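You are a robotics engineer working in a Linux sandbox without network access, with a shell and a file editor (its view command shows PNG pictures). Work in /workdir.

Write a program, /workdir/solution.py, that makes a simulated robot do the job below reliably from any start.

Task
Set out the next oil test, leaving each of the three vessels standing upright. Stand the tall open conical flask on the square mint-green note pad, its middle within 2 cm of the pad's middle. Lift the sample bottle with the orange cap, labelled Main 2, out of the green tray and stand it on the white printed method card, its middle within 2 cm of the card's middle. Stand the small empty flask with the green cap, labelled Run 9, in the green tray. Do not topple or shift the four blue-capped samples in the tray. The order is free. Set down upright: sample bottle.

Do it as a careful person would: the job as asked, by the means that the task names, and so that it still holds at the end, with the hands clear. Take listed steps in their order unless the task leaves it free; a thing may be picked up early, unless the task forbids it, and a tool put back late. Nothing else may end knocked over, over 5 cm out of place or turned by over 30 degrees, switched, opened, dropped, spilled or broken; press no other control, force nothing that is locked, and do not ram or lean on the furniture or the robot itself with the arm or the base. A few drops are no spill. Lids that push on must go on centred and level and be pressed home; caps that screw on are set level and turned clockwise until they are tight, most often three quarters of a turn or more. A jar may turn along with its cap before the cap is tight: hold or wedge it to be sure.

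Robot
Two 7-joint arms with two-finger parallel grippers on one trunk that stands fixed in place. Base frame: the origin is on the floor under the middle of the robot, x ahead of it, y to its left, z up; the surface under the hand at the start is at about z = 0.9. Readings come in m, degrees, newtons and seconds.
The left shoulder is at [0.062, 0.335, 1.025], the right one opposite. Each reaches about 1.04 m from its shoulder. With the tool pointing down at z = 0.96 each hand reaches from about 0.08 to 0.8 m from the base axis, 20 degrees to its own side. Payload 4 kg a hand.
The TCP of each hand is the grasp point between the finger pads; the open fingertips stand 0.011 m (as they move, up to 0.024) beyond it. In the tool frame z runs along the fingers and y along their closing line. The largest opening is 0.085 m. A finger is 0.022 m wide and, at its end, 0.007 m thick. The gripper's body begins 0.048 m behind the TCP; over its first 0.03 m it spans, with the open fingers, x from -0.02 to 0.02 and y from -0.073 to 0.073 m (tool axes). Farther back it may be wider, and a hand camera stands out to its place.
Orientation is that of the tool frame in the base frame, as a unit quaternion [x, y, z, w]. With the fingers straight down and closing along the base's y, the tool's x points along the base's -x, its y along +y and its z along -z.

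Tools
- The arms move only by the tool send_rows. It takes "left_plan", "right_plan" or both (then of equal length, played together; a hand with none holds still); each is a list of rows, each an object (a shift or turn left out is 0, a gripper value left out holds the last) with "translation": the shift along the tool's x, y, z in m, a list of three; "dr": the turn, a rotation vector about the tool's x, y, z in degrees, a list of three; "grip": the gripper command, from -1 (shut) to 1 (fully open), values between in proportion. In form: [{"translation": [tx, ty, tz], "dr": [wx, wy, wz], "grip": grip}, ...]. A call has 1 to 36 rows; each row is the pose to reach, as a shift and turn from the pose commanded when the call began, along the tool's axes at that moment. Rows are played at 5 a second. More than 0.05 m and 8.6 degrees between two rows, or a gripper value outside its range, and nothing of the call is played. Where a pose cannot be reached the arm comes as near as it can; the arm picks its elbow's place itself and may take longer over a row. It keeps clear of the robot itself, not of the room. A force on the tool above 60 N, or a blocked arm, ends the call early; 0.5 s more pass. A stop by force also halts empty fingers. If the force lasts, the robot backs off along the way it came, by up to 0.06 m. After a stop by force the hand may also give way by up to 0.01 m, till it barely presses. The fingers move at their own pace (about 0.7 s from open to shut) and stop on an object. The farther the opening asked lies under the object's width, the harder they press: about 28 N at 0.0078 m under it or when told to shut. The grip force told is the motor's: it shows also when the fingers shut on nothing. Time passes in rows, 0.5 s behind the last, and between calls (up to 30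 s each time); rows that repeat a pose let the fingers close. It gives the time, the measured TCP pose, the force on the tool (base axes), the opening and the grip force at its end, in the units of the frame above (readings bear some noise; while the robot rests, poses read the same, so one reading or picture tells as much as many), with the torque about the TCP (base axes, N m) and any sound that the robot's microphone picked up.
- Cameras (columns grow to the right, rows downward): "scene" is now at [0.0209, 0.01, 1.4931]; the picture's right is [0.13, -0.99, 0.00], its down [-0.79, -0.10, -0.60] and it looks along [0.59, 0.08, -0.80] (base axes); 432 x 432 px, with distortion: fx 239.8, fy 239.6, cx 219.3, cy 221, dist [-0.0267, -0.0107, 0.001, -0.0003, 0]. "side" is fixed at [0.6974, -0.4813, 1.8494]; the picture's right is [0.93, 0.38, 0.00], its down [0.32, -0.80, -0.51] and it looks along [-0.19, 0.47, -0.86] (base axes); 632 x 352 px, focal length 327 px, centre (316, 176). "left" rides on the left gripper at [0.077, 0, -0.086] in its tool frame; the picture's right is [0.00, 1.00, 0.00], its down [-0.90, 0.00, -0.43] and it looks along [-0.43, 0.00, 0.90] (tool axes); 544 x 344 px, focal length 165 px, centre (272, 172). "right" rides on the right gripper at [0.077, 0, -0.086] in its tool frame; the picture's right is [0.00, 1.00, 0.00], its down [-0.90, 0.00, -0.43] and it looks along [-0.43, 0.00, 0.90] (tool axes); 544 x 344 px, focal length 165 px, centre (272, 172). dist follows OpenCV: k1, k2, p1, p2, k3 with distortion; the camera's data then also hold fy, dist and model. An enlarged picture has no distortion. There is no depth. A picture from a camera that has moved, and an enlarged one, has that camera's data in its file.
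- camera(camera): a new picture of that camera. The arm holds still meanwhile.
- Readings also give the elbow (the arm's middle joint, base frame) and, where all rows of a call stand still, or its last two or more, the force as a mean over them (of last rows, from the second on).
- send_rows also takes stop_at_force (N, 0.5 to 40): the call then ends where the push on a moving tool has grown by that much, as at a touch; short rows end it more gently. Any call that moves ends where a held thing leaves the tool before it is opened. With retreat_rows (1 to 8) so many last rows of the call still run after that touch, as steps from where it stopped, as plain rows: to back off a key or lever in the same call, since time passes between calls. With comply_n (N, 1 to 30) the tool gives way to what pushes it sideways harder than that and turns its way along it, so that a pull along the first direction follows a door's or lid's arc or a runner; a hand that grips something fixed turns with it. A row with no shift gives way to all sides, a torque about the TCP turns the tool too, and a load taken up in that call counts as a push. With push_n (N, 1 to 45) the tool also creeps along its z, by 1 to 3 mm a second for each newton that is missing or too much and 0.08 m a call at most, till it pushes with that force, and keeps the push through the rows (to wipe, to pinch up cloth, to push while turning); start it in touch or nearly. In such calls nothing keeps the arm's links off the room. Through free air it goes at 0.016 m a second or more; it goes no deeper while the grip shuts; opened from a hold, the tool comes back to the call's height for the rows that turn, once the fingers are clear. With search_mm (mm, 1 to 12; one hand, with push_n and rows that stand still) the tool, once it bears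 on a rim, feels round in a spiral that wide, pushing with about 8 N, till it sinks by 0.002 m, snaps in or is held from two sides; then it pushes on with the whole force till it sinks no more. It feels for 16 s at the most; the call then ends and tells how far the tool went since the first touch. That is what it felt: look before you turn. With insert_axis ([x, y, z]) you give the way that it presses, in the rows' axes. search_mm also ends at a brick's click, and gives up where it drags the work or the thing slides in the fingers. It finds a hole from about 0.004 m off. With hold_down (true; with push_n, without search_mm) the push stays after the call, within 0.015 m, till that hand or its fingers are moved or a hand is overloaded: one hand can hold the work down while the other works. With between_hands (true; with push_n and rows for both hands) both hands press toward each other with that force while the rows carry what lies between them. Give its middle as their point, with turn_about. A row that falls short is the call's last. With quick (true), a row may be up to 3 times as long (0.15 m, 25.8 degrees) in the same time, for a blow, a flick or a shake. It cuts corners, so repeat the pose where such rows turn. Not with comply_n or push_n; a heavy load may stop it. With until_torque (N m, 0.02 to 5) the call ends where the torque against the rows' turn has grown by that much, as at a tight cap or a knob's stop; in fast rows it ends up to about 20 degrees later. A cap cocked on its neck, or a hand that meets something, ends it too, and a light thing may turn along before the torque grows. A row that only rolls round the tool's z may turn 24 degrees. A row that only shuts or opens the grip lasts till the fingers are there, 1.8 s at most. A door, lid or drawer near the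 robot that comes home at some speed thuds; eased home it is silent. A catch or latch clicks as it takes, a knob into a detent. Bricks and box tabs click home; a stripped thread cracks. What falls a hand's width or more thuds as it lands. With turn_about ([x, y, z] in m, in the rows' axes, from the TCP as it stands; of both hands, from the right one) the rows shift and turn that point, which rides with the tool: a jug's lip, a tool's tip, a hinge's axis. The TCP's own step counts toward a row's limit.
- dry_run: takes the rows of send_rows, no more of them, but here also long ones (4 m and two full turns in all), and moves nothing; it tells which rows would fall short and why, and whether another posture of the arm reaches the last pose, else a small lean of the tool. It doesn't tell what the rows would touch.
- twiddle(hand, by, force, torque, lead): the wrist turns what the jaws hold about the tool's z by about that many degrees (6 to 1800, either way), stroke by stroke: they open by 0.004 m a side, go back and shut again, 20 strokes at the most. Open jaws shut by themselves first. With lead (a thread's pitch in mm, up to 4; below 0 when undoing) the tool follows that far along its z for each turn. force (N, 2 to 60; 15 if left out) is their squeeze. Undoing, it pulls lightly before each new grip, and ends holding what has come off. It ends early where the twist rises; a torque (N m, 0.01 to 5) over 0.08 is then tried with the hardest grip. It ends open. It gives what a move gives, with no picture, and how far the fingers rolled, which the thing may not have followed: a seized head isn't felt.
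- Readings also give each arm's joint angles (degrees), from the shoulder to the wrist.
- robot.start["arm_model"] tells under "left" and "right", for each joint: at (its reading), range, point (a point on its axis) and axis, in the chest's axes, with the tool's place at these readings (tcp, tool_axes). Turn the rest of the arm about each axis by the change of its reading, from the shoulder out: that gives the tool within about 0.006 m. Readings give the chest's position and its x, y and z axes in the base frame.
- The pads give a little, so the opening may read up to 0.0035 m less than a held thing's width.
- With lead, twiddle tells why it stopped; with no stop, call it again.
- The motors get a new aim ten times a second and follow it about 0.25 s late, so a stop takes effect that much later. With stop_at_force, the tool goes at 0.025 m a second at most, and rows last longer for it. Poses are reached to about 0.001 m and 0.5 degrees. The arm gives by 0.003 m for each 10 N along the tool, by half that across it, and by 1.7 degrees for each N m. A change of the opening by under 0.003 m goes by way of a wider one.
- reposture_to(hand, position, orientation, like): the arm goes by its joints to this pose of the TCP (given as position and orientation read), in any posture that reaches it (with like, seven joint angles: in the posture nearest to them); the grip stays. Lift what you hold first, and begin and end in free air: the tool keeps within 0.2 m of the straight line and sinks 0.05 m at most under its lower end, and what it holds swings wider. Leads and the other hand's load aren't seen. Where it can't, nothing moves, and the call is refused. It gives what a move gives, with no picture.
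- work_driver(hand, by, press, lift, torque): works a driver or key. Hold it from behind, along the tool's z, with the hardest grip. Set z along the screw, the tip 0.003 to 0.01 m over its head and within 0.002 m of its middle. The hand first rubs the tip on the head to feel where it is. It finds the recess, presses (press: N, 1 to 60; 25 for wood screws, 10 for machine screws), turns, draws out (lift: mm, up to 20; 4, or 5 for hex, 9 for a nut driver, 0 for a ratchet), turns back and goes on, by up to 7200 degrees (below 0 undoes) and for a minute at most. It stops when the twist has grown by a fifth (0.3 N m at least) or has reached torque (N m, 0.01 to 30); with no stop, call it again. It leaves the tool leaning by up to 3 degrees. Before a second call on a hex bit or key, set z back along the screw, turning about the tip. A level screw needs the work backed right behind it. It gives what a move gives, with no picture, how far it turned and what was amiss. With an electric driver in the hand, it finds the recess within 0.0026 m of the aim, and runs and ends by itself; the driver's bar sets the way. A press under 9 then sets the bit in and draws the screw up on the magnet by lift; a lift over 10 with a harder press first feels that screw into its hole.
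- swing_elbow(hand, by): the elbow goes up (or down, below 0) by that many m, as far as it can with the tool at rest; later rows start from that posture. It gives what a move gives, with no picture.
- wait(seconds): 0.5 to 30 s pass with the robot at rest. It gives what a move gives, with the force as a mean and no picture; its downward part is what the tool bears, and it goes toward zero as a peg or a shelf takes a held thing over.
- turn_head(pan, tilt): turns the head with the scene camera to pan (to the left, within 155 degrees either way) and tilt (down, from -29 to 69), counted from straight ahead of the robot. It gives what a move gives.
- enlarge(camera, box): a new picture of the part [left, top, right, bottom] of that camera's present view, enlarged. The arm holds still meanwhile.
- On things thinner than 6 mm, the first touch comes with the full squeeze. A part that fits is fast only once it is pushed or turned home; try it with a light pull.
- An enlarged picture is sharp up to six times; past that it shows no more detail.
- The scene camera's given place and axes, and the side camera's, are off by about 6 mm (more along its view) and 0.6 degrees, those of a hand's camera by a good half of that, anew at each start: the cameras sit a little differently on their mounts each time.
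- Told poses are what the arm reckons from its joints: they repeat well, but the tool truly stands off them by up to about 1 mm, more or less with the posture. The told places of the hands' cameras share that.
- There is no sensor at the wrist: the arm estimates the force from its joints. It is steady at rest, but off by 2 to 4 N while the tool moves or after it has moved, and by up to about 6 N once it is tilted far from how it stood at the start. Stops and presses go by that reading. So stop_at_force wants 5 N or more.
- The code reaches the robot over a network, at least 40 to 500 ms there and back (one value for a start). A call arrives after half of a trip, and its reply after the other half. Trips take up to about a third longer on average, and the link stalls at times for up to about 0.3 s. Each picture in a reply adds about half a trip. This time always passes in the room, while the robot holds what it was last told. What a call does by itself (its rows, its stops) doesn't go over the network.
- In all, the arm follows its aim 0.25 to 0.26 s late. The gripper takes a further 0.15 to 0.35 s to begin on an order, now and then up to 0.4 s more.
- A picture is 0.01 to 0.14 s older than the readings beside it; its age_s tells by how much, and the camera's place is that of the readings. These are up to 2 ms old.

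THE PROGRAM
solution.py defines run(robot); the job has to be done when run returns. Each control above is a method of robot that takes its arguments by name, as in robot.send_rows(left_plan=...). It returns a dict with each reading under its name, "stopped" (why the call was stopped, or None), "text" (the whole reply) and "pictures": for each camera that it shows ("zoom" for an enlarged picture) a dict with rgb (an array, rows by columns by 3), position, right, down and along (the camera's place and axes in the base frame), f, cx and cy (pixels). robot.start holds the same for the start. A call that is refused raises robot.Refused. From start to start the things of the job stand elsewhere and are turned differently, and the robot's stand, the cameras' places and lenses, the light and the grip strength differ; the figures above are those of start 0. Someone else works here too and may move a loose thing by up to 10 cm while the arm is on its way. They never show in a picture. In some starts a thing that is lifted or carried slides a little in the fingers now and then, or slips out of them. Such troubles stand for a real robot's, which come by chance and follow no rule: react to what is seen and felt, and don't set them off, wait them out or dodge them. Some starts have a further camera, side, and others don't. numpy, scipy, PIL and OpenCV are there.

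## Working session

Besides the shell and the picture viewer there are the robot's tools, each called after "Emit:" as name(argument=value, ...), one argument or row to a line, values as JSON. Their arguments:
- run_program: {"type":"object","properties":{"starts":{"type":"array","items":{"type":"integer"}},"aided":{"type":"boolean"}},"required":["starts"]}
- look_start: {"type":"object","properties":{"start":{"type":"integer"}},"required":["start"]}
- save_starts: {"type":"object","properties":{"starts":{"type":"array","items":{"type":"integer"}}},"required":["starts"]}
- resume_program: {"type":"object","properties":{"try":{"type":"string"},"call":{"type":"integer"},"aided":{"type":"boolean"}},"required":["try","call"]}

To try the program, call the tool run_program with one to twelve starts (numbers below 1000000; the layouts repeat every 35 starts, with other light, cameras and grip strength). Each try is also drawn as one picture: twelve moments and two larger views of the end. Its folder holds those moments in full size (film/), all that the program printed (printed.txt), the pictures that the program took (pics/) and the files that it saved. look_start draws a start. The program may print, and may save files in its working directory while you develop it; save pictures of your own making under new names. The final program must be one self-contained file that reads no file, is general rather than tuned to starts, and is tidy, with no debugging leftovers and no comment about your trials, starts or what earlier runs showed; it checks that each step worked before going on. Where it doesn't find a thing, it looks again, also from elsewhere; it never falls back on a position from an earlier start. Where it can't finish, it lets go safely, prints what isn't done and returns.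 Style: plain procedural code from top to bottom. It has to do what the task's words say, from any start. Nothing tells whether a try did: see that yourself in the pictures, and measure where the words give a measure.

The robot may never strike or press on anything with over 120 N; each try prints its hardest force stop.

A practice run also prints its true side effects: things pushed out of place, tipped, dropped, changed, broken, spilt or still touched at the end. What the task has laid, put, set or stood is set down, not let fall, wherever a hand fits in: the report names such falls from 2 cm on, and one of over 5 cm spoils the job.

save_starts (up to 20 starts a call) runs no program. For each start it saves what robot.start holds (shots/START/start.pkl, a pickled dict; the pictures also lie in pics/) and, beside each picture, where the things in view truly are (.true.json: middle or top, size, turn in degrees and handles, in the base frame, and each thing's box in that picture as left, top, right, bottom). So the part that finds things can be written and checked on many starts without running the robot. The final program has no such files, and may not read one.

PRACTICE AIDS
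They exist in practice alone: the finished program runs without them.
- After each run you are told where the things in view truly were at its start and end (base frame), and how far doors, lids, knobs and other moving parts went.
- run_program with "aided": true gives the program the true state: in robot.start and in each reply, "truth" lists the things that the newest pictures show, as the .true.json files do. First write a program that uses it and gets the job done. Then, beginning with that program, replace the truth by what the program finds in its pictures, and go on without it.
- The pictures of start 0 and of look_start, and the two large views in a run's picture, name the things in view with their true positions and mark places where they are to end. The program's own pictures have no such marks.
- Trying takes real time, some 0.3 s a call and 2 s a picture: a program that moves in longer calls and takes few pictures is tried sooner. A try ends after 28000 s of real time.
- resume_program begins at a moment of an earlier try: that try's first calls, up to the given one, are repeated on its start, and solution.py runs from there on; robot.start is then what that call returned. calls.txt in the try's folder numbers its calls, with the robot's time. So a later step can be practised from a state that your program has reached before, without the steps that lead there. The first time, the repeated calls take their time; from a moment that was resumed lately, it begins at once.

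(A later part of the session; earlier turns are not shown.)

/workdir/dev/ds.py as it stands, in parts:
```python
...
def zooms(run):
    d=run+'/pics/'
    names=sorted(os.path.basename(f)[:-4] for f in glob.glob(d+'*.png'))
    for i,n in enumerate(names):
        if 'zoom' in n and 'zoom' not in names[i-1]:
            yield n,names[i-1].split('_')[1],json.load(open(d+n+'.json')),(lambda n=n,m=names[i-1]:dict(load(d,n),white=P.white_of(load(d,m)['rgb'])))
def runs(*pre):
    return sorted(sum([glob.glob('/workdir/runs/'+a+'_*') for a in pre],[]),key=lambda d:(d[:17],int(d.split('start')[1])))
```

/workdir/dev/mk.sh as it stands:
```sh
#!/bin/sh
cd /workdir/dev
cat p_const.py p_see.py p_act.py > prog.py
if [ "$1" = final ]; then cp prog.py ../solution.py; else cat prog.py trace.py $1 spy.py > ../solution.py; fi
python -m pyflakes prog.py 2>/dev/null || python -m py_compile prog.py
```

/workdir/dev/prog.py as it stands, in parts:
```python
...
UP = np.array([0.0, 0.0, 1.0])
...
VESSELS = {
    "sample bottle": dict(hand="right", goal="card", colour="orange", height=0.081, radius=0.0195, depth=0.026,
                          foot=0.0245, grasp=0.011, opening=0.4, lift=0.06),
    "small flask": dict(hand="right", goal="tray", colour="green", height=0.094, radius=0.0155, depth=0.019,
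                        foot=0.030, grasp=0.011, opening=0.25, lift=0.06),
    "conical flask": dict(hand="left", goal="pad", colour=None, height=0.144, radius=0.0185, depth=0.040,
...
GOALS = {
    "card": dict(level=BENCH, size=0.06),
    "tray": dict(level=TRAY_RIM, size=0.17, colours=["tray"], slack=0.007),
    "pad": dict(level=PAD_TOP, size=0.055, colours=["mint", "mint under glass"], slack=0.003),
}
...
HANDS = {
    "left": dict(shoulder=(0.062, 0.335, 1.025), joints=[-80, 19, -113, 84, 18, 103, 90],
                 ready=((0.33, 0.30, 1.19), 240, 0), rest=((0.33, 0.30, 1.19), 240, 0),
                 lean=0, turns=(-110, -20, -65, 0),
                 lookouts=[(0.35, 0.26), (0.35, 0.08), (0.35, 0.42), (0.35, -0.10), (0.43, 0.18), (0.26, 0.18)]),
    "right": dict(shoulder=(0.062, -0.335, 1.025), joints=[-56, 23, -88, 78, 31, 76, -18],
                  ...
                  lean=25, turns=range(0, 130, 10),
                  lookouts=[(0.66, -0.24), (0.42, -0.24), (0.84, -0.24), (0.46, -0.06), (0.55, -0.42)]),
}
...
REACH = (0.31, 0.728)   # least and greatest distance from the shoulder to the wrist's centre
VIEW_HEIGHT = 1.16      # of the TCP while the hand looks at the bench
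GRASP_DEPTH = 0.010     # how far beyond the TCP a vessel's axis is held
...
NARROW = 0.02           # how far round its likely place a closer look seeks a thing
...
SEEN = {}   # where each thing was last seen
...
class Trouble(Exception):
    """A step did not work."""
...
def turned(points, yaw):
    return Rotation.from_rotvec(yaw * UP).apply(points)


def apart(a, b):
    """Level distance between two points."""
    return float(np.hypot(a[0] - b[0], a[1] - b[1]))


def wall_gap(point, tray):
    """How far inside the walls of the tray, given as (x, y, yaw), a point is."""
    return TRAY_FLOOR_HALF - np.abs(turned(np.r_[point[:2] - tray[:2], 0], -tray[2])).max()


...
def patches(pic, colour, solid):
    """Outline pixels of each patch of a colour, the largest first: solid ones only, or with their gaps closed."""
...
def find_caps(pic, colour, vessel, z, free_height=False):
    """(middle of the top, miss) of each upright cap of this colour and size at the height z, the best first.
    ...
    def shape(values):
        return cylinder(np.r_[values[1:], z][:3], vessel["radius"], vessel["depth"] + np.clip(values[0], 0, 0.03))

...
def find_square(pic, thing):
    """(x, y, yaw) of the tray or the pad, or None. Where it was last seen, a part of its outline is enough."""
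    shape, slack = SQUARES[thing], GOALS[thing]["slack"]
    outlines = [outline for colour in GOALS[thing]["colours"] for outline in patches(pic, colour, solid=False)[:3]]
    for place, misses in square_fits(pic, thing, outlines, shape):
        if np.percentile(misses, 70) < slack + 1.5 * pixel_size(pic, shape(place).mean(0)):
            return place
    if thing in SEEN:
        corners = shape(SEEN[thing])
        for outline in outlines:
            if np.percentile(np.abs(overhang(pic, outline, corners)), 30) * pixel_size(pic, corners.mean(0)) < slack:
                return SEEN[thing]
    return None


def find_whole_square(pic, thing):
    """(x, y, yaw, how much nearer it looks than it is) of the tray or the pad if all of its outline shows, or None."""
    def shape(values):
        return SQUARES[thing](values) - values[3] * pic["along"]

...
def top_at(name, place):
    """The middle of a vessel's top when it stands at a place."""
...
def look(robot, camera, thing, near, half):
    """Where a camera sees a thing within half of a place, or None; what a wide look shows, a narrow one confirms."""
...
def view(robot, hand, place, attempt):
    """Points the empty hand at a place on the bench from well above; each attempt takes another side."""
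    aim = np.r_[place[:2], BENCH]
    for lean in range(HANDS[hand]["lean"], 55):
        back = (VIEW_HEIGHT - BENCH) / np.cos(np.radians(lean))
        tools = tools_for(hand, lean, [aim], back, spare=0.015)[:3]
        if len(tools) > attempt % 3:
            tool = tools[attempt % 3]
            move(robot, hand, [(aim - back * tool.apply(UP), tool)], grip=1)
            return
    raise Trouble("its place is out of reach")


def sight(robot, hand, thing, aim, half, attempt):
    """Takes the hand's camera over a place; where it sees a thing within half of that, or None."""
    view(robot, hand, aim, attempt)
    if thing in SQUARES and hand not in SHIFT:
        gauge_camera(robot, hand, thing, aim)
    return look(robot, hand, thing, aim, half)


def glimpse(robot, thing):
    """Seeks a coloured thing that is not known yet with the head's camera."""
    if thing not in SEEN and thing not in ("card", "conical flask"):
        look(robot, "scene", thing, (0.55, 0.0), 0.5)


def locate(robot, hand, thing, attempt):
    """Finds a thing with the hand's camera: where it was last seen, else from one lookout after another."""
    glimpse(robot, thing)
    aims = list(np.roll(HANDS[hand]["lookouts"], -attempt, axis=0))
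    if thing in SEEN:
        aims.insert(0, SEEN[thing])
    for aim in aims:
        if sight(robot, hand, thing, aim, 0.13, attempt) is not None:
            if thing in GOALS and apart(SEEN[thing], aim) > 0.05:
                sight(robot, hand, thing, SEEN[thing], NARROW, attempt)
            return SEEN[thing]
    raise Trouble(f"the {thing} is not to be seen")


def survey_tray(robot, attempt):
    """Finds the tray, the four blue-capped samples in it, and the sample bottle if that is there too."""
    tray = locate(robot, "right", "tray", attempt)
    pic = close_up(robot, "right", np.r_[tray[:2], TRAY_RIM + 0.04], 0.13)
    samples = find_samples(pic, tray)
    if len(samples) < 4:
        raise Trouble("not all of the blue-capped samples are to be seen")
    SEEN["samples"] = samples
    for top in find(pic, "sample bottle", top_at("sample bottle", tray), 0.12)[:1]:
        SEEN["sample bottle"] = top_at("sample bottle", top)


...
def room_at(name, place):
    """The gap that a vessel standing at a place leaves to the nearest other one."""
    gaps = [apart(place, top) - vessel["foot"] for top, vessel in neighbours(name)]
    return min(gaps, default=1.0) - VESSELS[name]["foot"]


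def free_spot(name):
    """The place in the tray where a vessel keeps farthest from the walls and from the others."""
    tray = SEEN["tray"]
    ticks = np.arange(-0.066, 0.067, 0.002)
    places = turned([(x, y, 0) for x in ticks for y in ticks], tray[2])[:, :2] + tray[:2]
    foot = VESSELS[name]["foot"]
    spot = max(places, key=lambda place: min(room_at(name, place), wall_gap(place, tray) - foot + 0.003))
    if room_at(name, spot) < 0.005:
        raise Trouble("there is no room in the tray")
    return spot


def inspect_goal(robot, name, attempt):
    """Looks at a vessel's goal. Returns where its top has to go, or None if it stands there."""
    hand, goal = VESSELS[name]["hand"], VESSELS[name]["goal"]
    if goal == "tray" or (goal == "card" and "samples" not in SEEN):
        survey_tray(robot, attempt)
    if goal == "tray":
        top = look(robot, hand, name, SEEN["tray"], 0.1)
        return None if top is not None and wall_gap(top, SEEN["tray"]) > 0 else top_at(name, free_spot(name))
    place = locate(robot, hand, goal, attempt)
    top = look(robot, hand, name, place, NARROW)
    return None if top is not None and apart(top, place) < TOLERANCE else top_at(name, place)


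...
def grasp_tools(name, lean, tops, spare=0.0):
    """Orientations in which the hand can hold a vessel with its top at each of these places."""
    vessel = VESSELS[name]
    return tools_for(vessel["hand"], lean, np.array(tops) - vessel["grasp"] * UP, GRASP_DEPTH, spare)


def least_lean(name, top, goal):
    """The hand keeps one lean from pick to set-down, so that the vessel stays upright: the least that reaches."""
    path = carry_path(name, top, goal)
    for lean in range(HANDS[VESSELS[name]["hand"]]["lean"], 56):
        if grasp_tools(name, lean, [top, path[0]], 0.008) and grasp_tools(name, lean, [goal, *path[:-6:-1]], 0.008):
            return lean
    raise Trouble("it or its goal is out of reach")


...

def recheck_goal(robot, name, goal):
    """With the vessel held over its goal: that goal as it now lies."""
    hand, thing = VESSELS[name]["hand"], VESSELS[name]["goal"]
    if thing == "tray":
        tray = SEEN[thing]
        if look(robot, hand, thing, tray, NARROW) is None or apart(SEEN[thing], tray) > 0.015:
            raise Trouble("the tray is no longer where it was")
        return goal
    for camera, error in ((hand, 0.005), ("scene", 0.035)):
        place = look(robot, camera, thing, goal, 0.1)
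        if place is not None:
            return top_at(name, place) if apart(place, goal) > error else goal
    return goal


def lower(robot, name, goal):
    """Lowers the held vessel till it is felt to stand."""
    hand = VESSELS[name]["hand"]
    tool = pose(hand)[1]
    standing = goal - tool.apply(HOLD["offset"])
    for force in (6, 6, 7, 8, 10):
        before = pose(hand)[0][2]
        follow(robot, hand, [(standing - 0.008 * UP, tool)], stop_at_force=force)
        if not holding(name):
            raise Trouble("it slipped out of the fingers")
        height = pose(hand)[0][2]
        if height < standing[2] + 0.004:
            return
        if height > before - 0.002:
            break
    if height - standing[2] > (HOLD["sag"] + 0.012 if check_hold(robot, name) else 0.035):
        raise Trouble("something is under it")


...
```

View /tmp/s34.png

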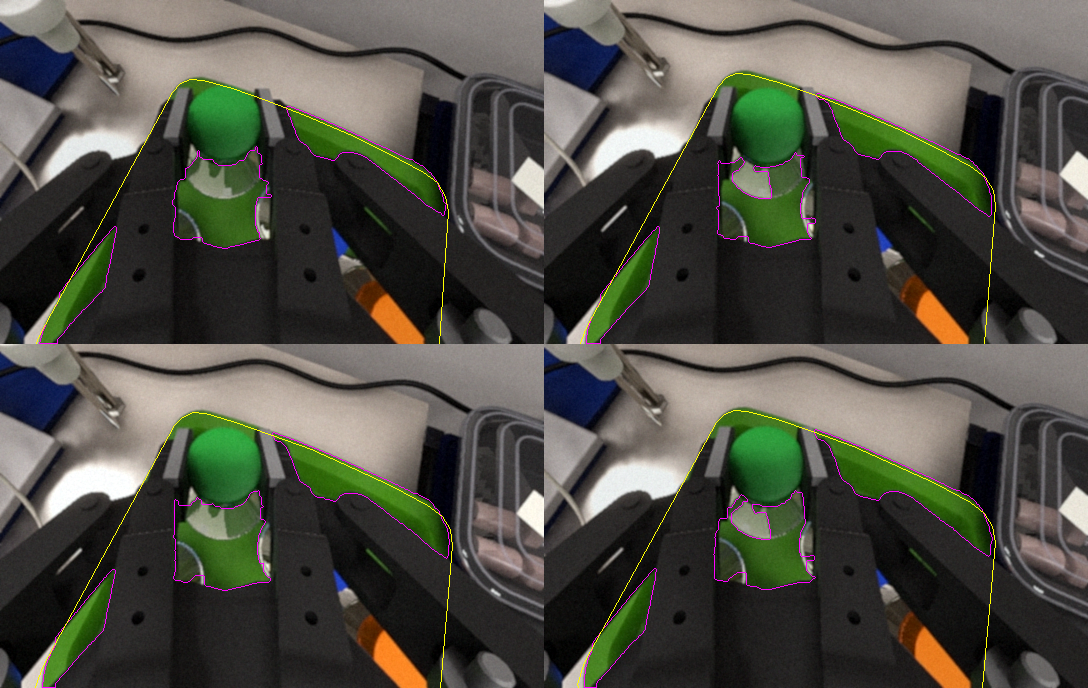

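```bash
cd /workdir/dev; mkdir -p v2 && cp p_*.py v2/ && python - <<'E'
s=open('p_const.py').read()
s=s.replace('''lookouts=[(0.66, -0.24), (0.42, -0.24), (0.84, -0.24), (0.46, -0.06), (0.55, -0.42)]),''',
'''lookouts=[(0.66, -0.24), (0.66, -0.08), (0.84, -0.24), (0.66, -0.42), (0.44, -0.28), (0.44, -0.06)]),''')
s=s.replace('''VIEW_HEIGHT = 1.16 ''','''MOST_LEAN = 55          # of the fingers from plumb, in degrees
VIEW_HEIGHT = 1.16 ''')
open('p_const.py','w').write(s)

s=open('p_see.py').read()
s=s.replace('''    if thing in SEEN:
        corners = shape(SEEN[thing])
        for outline in outlines:
''','''    if thing in SEEN and outlines:
        corners = shape(SEEN[thing])
        for outline in outlines + [np.vstack(outlines)]:
''')
s=s.replace('''Where it was last seen, a part of its outline is enough."""''','''Where it was last seen, parts of its outline are enough."""''')
s=s.replace('''for outline in patches(pic, colour, solid=False)[:3]]
    for place''','''for outline in patches(pic, colour, solid=False)[:4]]
    for place''')
open('p_see.py','w').write(s)

s=open('p_act.py').read()
s=s.replace('''range(HANDS[hand]["lean"], 55):''','''range(HANDS[hand]["lean"], MOST_LEAN + 1):''')
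s=s.replace('''range(HANDS[VESSELS[name]["hand"]]["lean"], 56):''','''range(HANDS[VESSELS[name]["hand"]]["lean"], MOST_LEAN + 1):''')
old=s[s.index('def locate('):s.index('def survey_tray(')]
new='''def locate(robot, hand, thing, attempt):
    """Finds a thing with the hand's camera: where it was last seen, else from each lookout, then more widely."""
    glimpse(robot, thing)
    aims = list(np.roll(HANDS[hand]["lookouts"], -attempt, axis=0))
    if thing in SEEN:
        aims.insert(0, SEEN[thing])
    for half in (0.13, 0.22):
        for aim in aims:
            if sight(robot, hand, thing, aim, half, attempt) is not None:
                if thing in GOALS and apart(SEEN[thing], aim) > 0.05:
                    sight(robot, hand, thing, SEEN[thing], NARROW, attempt)
                return SEEN[thing]
    raise Trouble(f"the {thing} is not to be seen")


'''
s=s.replace(old,new)
old=s[s.index('def free_spot('):s.index('def inspect_goal(')]
new='''def free_spot(name):
    """The place in the tray, within reach, where a vessel keeps farthest from the walls and from the others."""
    tray, foot = SEEN["tray"], VESSELS[name]["foot"]
    ticks = np.arange(-0.066, 0.067, 0.002)
    places = turned([(x, y, 0) for x in ticks for y in ticks], tray[2])[:, :2] + tray[:2]
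    gaps = np.array([min(room_at(name, place), wall_gap(place, tray) - foot + 0.003) for place in places])
    for place in places[np.argsort(-gaps)[:np.count_nonzero(gaps > 0)]]:
        over = top_at(name, place) + 0.1 * UP
        if room_at(name, place) > 0.005 and grasp_tools(name, MOST_LEAN, [over], 0.008):
            return place
    raise Trouble("there is no room in the tray within reach")


'''
s=s.replace(old,new)
old=s[s.index('def recheck_goal('):s.index('def lower(')]
new='''def recheck_goal(robot, name, goal):
    """With the vessel held over its goal: that goal as it now lies, if the hand's camera or the head's shows it."""
    hand, thing = VESSELS[name]["hand"], VESSELS[name]["goal"]
    before = SEEN[thing]
    for camera, error in ((hand, 0.015 if thing == "tray" else 0.005), ("scene", 0.035)):
        place = look(robot, camera, thing, before, 0.1)
        if place is None:
            continue
        if apart(place, before) < error:
            break
        if thing == "tray":
            raise Trouble("the tray is no longer where it was")
        return top_at(name, place)
    return goal


'''
s=s.replace(old,new)
open('p_act.py','w').write(s)
E
cat p_const.py p_see.py p_act.py > prog.py; awk 'length>120{print FILENAME": "FNR": "length}' p_*.py
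cat > d7.py <<'E'
from ds import *
import time
# spot and lean for shifted layouts
for dx in (0,.05,.1,.15):
  o=[]
  for dy in (-.15,-.1,0,.05,.1,.15,.2):
    d=np.array([dx,dy,0]);P.SEEN.clear()
    B,F=P.VESSELS['sample bottle'],P.VESSELS['small flask']
    P.SEEN.update(tray=np.array([.805,-.169,0])+d,samples=[(np.array(t)+d,v) for t,v in (((.778,-.095,.997),F),((.843,-.187,.997),F),((.76,-.164,.984),B),((.742,-.215,.984),B))])
    P.SEEN['sample bottle']=np.array([.636,-.214,.981])+d
    try:
        t=time.time();s=P.free_spot('small flask');t=time.time()-t
        l=P.least_lean('small flask',np.array([.33,-.2,.994])+d,P.top_at('small flask',s))
        o.append('%.3f,%.3f r%.0f L%d'%(*(s-d[:2]),P.room_at('small flask',s)*1e3,l))
    except P.Trouble as e: o.append(str(e)[:14])
  print(dx,*o,sep=' | ')
print('time',t)
# tray recheck with a held flask: in place, and moved
n=0;res=[]
for run in runs('015','013','012'):
    for name,c,j,get in zooms(run):
        if c=='right' and j['position'][0]>0.83 and j['position'][2]<1.24 and j['f']<330 and int(name[:3])>80:
            p=get()
            if not P.find_caps(p,'green',P.VESSELS['small flask'],1.08,True): continue
            # the tray as surveyed
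            for nm,cc,jj,g in zooms(run):
                if cc=='right':
                    P.SEEN.clear();w=P.find_whole_square(g(),'tray')
                    if w is not None: break
            p['position']=p['position']+w[3]*p['along'];out=''
            for mv in ((0,0),(.03,0),(-.03,0),(0,.03),(0,-.03),(.06,.06)):
                P.SEEN['tray']=w[:3]+[*mv,0];r=P.find_square(p,'tray')
                out+=' none' if r is None else ' same' if P.apart(r,P.SEEN['tray'])<.015 else ' moved'
            print(run[14:],np.round(p['along'][2],2),out);break
E
python d7.py
```

```text
0 | 0.859,-0.115 r14 L29 | 0.859,-0.115 r14 L30 | 0.859,-0.115 r14 L33 | 0.859,-0.115 r14 L36 | 0.859,-0.115 r14 L39 | 0.859,-0.115 r14 L42 | 0.859,-0.115 r14 L46
0.05 | 0.859,-0.115 r14 L37 | 0.859,-0.115 r14 L38 | 0.859,-0.115 r14 L41 | 0.859,-0.115 r14 L44 | 0.859,-0.115 r14 L46 | 0.859,-0.115 r14 L50 | 0.857,-0.115 r13 L54
0.1 | 0.859,-0.115 r14 L45 | 0.859,-0.115 r14 L46 | 0.859,-0.115 r14 L50 | 0.859,-0.115 r14 L52 | 0.849,-0.113 r13 L54 | 0.799,-0.235 r5 L43 | 0.799,-0.235 r5 L46
0.15 | 0.851,-0.113 r14 L53 | 0.849,-0.113 r13 L54 | 0.799,-0.235 r5 L47 | 0.799,-0.235 r5 L48 | 0.799,-0.235 r5 L49 | 0.799,-0.235 r5 L52 | 0.799,-0.235 r5 L54
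time 0.13718914985656738
012_start20 -0.99  same none none none none none
012_start21 -0.94  same none none none none none
012_start22 -0.99  same none none none none none
012_start23 -0.99  same none none none none none
012_start24 -0.99  same none none none none none
013_start25 -0.99  same none none none none none
013_start26 -0.97  same same none none none none
013_start27 -1.0  same moved moved moved moved moved
013_start28 -0.99  same none none none none none
013_start29 -1.0  same none none none none none
015_start30 -0.94  same none none none none none
015_start31 -0.99  same none none none none none
015_start32 -0.95  same none none none none none
015_start33 -0.98  same none none none none none
015_start34 -0.9  same none none none none none
```

```bash
cd /workdir/dev; ./mk.sh
```

```text
(no output)
```

Emit:
run_program(
  starts=[34,5],
  aided=true,
)

```text
start 34: the program ran to its end; ended at 150 s after 214 calls; force stops 0; side effects: none; picture: runs/016_start34/film.png
truly, at the start (base frame, m): conical flask middle [0.314, 0.159, 0.972], turned 89.0 degrees; mint note pad middle [0.422, 0.092, 0.904], turned -158.0 degrees; sample bottle middle [0.862, -0.096, 0.942], turned -135.0 degrees; method card middle [0.686, -0.063, 0.9], turned -93.0 degrees; sample flask middle [0.38, -0.05, 0.945], turned -90.0 degrees; green tray top [0.855, -0.019, 0.903], turned -90.0 degrees; sample flask middle [0.828, 0.055, 0.949], turned -132.0 degrees; sample flask middle [0.893, -0.037, 0.949], turned -128.0 degrees; sample bottle middle [0.81, -0.014, 0.942], turned -128.0 degrees; sample bottle middle [0.792, -0.065, 0.942], turned -140.0 degrees; screw cap middle [0.38, -0.05, 0.985], turned -90.0 degrees; cork ring middle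 [0.6, -0.3, 0.915], turned -90.0 degrees; blue shop towel middle [0.57, 0.057, 0.9], its own corners [[0.498, 0.19, 0.902], [0.506, -0.08, 0.9], [0.641, -0.076, 0.9], [0.633, 0.194, 0.9]], 100% lying open; steel hose barb middle [0.595, 0.051, 0.914], turned -90.0 degrees; mantle heat switch middle [0.588, 0.327, 0.964], turned to -0.0 degrees (shut 0.0, open 24.0); white blanking plug middle [0.607, 0.078, 0.911], turned -90.0 degrees
truly, at the end (base frame, m): conical flask middle [0.421, 0.094, 0.98], turned 79.0 degrees; mint note pad middle [0.422, 0.092, 0.904], turned -158.0 degrees; sample bottle middle [0.69, -0.063, 0.939], turned -128.0 degrees; method card middle [0.687, -0.063, 0.9], turned -92.0 degrees; sample flask middle [0.904, 0.037, 0.949], turned -148.0 degrees; green tray top [0.856, -0.019, 0.903], turned -90.0 degrees; sample flask middle [0.829, 0.056, 0.949], turned -132.0 degrees; sample flask middle [0.894, -0.036, 0.949], turned -128.0 degrees; sample bottle middle [0.81, -0.013, 0.942], turned -128.0 degrees; sample bottle middle [0.792, -0.064, 0.942], turned -140.0 degrees; mantle heat switch middle [0.588, 0.327, 0.964], turned to -0.0 degrees (shut 0.0, open 24.0); stirrer dial middle [0.581, 0.382, 0.965], turned to 0.0 degrees (shut 0.0, open 270.0); lab beaker middle [0.68, -0.52, 0.947], turned -60.0 degrees; cork ring middle [0.6, -0.3, 0.915], turned -90.0 degrees; steel elbow middle [0.726, 0.37, 1.216], turned -90.0 degrees; big flange clamp middle [0.713, 0.412, 1.243], turned to -0.0 degrees (shut 0.0, open 60.0)
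truly, parts that move: mantle heat switch turns from 0 (shut) to 24 (open) degrees: -0 at the start, -0 to -0 on the way, -0 at the end; stirrer dial turns from 0 (shut) to 270 (open) degrees: 0 at the start, 0 to 0 on the way, 0 at the end; big flange clamp turns from 0 (shut) to 60 (open) degrees: -0 at the start, -0 to -0 on the way, -0 at the end

start 5: the program ran to its end; ended at 231 s after 250 calls; force stops 0; side effects: none; picture: runs/016_start5/film.png
truly, at the start (base frame, m): conical flask middle [0.406, 0.057, 0.972], turned 165.0 degrees; mint note pad middle [0.433, -0.084, 0.904], turned 85.0 degrees; sample bottle middle [0.912, -0.246, 0.942], turned -135.0 degrees; method card middle [0.736, -0.213, 0.9], turned -93.0 degrees; sample flask middle [0.43, -0.2, 0.945], turned -90.0 degrees; green tray top [0.905, -0.169, 0.903], turned -90.0 degrees; sample flask middle [0.878, -0.095, 0.949], turned -132.0 degrees; sample flask middle [0.943, -0.187, 0.949], turned -128.0 degrees; sample bottle middle [0.86, -0.164, 0.942], turned -128.0 degrees; sample bottle middle [0.842, -0.215, 0.942], turned -140.0 degrees; screw cap middle [0.43, -0.2, 0.985], turned -90.0 degrees; mantle heat switch middle [0.638, 0.177, 0.964], turned to -0.0 degrees (shut 0.0, open 24.0); stirrer dial middle [0.631, 0.232, 0.965], turned to 0.0 degrees (shut 0.0, open 270.0); blue shop towel middle [0.62, -0.093, 0.9], its own corners [[0.548, 0.04, 0.902], [0.556, -0.23, 0.9], [0.691, -0.226, 0.9], [0.683, 0.044, 0.9]], 100% lying open; steel hose barb middle [0.645, -0.099, 0.914], turned -90.0 degrees; centring ring middle [0.673, -0.116, 0.905], turned -90.0 degrees
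truly, at the end (base frame, m): conical flask middle [0.432, -0.085, 0.98], turned 162.0 degrees; mint note pad middle [0.433, -0.084, 0.904], turned 85.0 degrees; sample bottle middle [0.737, -0.209, 0.939], turned -134.0 degrees; method card middle [0.737, -0.214, 0.9], turned -93.0 degrees; sample flask middle [0.956, -0.114, 0.949], turned -146.0 degrees; green tray top [0.906, -0.169, 0.903], turned -90.0 degrees; sample flask middle [0.879, -0.095, 0.949], turned -132.0 degrees; sample flask middle [0.944, -0.187, 0.949], turned -128.0 degrees; sample bottle middle [0.861, -0.164, 0.942], turned -128.0 degrees; sample bottle middle [0.843, -0.215, 0.942], turned -140.0 degrees; cork ring middle [0.65, -0.45, 0.915], turned -90.0 degrees; stirrer dial middle [0.631, 0.232, 0.965], turned to 0.0 degrees (shut 0.0, open 270.0); mantle heat switch middle [0.638, 0.177, 0.964], turned to -0.0 degrees (shut 0.0, open 24.0); joint clamp lock screw middle [0.722, 0.388, 1.134], turned to 0.0 degrees (shut 0.0, open 180.0); black joint clamp middle [0.73, 0.41, 1.133], turned to 0.0 degrees (shut 0.0, open 100.0); lab beaker middle [0.73, -0.67, 0.947], turned -60.0 degrees
truly, parts that move: mantle heat switch turns from 0 (shut) to 24 (open) degrees: -0 at the start, -0 to -0 on the way, -0 at the end; stirrer dial turns from 0 (shut) to 270 (open) degrees: 0 at the start, 0 to 0 on the way, 0 at the end; joint clamp lock screw turns from 0 (shut) to 180 (open) degrees: 0 at the start, 0 to 0 on the way, 0 at the end; black joint clamp turns from 0 (shut) to 100 (open) degrees: 0 at the start, 0 to 0 on the way, 0 at the end; big flange clamp turns from 0 (shut) to 60 (open) degrees: -0 at the start, -0 to -0 on the way, -0 at the end
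```

```bash
cd /workdir/dev; python rep.py 016; cat > x_search.py <<'E'

def glimpse(robot,thing): pass
_si=sight
def sight(robot,hand,thing,aim,half,attempt):
    if half==0.13 and thing not in SEEN and thing in('card','conical flask'):
        for a in (0,1,2): view(robot,hand,aim,a)
        return None
    return _si(robot,hand,thing,aim,half,attempt)
E
./mk.sh x_search.py
```

```text
== 016_start5 calls #250 grasps 5 leans ['37', '36', '50', '0', '0']
    #46   follow right t 52.2 2 [0.908, -0.248, 1.043] err [-0.2, 0.2, -0.8] 0.0 stopped in row 5 (right hand): the held thing left the tool; the comma [-3, 63, -55, 24, 56, 66, -11] w 0.0
    #46 sample bottle: it slipped out of the fingers
    moved {} conical off 1
== 016_start34 calls #214 grasps 4 leans ['34', '50', '0', '0']
    moved {} conical off 2
```

Emit:
run_program(
  starts=[7,34],
  aided=true,
)

```text
start 7: the program ran to its end; ended at 255 s after 265 calls; force stops 0; side effects: none; picture: runs/017_start7/film.png
truly, at the start (base frame, m): conical flask middle [0.359, 0.088, 0.972], turned -119.0 degrees; mint note pad middle [0.297, -0.152, 0.904], turned -176.0 degrees; sample bottle middle [0.812, -0.346, 0.942], turned -135.0 degrees; method card middle [0.636, -0.314, 0.9], turned -93.0 degrees; sample flask middle [0.33, -0.3, 0.945], turned -90.0 degrees; green tray top [0.805, -0.269, 0.903], turned -90.0 degrees; sample flask middle [0.778, -0.195, 0.949], turned -132.0 degrees; sample flask middle [0.843, -0.287, 0.949], turned -128.0 degrees; sample bottle middle [0.76, -0.264, 0.942], turned -128.0 degrees; sample bottle middle [0.742, -0.315, 0.942], turned -140.0 degrees; screw cap middle [0.33, -0.3, 0.985], turned -90.0 degrees; mantle heat switch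 middle [0.538, 0.076, 0.964], turned to -0.0 degrees (shut 0.0, open 24.0); stirrer dial middle [0.531, 0.131, 0.965], turned to 0.0 degrees (shut 0.0, open 270.0); cork ring middle [0.55, -0.55, 0.915], turned -90.0 degrees; boiling flask middle [0.676, 0.087, 1.081], turned -90.0 degrees; steel elbow middle [0.676, 0.12, 1.216], turned -90.0 degrees
truly, at the end (base frame, m): conical flask middle [0.297, -0.152, 0.98], turned -143.0 degrees; mint note pad middle [0.297, -0.152, 0.904], turned -176.0 degrees; sample bottle middle [0.637, -0.314, 0.939], turned -132.0 degrees; method card middle [0.637, -0.313, 0.9], turned -93.0 degrees; sample flask middle [0.857, -0.216, 0.949], turned -138.0 degrees; green tray top [0.805, -0.269, 0.903], turned -90.0 degrees; sample flask middle [0.778, -0.195, 0.949], turned -132.0 degrees; sample flask middle [0.843, -0.287, 0.949], turned -128.0 degrees; sample bottle middle [0.76, -0.264, 0.942], turned -128.0 degrees; sample bottle middle [0.742, -0.315, 0.942], turned -140.0 degrees; black joint clamp middle [0.63, 0.31, 1.133], turned to 0.0 degrees (shut 0.0, open 100.0); cork ring middle [0.55, -0.55, 0.915], turned -90.0 degrees; stirrer dial middle [0.531, 0.131, 0.965], turned to 0.0 degrees (shut 0.0, open 270.0); big flange clamp middle [0.663, 0.162, 1.243], turned to -0.0 degrees (shut 0.0, open 60.0); receiving flask middle [0.667, 0.307, 1.059], turned -90.0 degrees; screw cap middle [0.637, -0.314, 0.971], turned -132.0 degrees
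truly, parts that move: mantle heat switch turns from 0 (shut) to 24 (open) degrees: -0 at the start, -0 to -0 on the way, -0 at the end; stirrer dial turns from 0 (shut) to 270 (open) degrees: 0 at the start, 0 to 0 on the way, 0 at the end; big flange clamp turns from 0 (shut) to 60 (open) degrees: -0 at the start, -0 to -0 on the way, -0 at the end; joint clamp lock screw turns from 0 (shut) to 180 (open) degrees: 0 at the start, 0 to 0 on the way, 0 at the end; black joint clamp turns from 0 (shut) to 100 (open) degrees: 0 at the start, 0 to 0 on the way, 0 at the end

start 34: the program ran to its end; ended at 260 s after 301 calls; force stops 0; side effects: none; picture: runs/017_start34/film.png
truly, at the start (base frame, m): conical flask middle [0.314, 0.159, 0.972], turned 89.0 degrees; mint note pad middle [0.422, 0.092, 0.904], turned -158.0 degrees; sample bottle middle [0.862, -0.096, 0.942], turned -135.0 degrees; method card middle [0.686, -0.063, 0.9], turned -93.0 degrees; sample flask middle [0.38, -0.05, 0.945], turned -90.0 degrees; green tray top [0.855, -0.019, 0.903], turned -90.0 degrees; sample flask middle [0.828, 0.055, 0.949], turned -132.0 degrees; sample flask middle [0.893, -0.037, 0.949], turned -128.0 degrees; sample bottle middle [0.81, -0.014, 0.942], turned -128.0 degrees; sample bottle middle [0.792, -0.065, 0.942], turned -140.0 degrees; screw cap middle [0.38, -0.05, 0.985], turned -90.0 degrees; cork ring middle [0.6, -0.3, 0.915], turned -90.0 degrees; blue shop towel middle [0.57, 0.057, 0.9], its own corners [[0.498, 0.19, 0.902], [0.506, -0.08, 0.9], [0.641, -0.076, 0.9], [0.633, 0.194, 0.9]], 100% lying open; steel hose barb middle [0.595, 0.051, 0.914], turned -90.0 degrees; mantle heat switch middle [0.588, 0.327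, 0.964], turned to -0.0 degrees (shut 0.0, open 24.0); white blanking plug middle [0.607, 0.078, 0.911], turned -90.0 degrees
truly, at the end (base frame, m): conical flask middle [0.421, 0.091, 0.98], turned 90.0 degrees; mint note pad middle [0.422, 0.092, 0.904], turned -158.0 degrees; sample bottle middle [0.688, -0.064, 0.939], turned -128.0 degrees; method card middle [0.687, -0.064, 0.9], turned -93.0 degrees; sample flask middle [0.914, 0.036, 0.949], turned -148.0 degrees; green tray top [0.856, -0.019, 0.903], turned -90.0 degrees; sample flask middle [0.829, 0.055, 0.949], turned -132.0 degrees; sample flask middle [0.894, -0.037, 0.949], turned -128.0 degrees; sample bottle middle [0.811, -0.014, 0.942], turned -128.0 degrees; sample bottle middle [0.793, -0.065, 0.942], turned -140.0 degrees; mantle heat switch middle [0.588, 0.327, 0.964], turned to -0.0 degrees (shut 0.0, open 24.0); stirrer dial middle [0.581, 0.382, 0.965], turned to 0.0 degrees (shut 0.0, open 270.0); lab beaker middle [0.68, -0.52, 0.947], turned -60.0 degrees; cork ring middle [0.6, -0.3, 0.915], turned -90.0 degrees; steel elbow middle [0.726, 0.37, 1.216], turned -90.0 degrees; big flange clamp middle [0.713, 0.412, 1.243], turned to -0.0 degrees (shut 0.0, open 60.0)
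truly, parts that move: mantle heat switch turns from 0 (shut) to 24 (open) degrees: -0 at the start, -0 to -0 on the way, -0 at the end; stirrer dial turns from 0 (shut) to 270 (open) degrees: 0 at the start, 0 to 0 on the way, 0 at the end; big flange clamp turns from 0 (shut) to 60 (open) degrees: -0 at the start, -0 to -0 on the way, -0 at the end; black joint clamp turns from 0 (shut) to 100 (open) degrees: 0 at the start, 0 to 0 on the way, 0 at the end
```

```bash
cd /workdir/dev; python rep.py 017; grep -h " follow " ../runs/017_*/log.txt | python -c "
import sys,re
E=[(max(abs(x) for x in eval(re.search(r'err (\[.*?\])',l)[1])),l[:130]) for l in sys.stdin if 'stopped' not in l]
print(*sorted(E)[-3:],sep='\n')"; ./mk.sh final; grep -n -i -E "truth|spy|trace|pickle|open\(|debug|_Off" ../solution.py; wc -l ../solution.py; cp ../solution.py final_v3.py; md5sum ../solution.py
```

```text
== 017_start7 calls #265 grasps 3 leans ['25', '30', '0']
    moved {} conical off 0
== 017_start34 calls #301 grasps 3 leans ['34', '50', '0']
    moved {} conical off 1
(2.3, '#294   follow right t 255.0 1 [0.581, -0.11, 1.16] err [-0.3, 1.3, -2.3] 0.1  [14, 17, -13, 71, 5, 67, -3] w 0.0851\n')
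(7.9, '#190   follow right t 156.8 2 [0.86, 0.011, 1.083] err [1.0, 1.1, -7.9] 0.8  [19, 50, -11, 44, 12, 37, -6] w 0.0536\n')
(8.0, '#188   follow right t 152.3 1 [0.909, 0.033, 0.985] err [-0.0, -0.2, 8.0] 0.4  [20, 63, -11, 32, 13, 35, -4] w 0.0308\n')
858 ../solution.py
efe154080b5d5f997de5c4ad958c2c6e  ../solution.py
```

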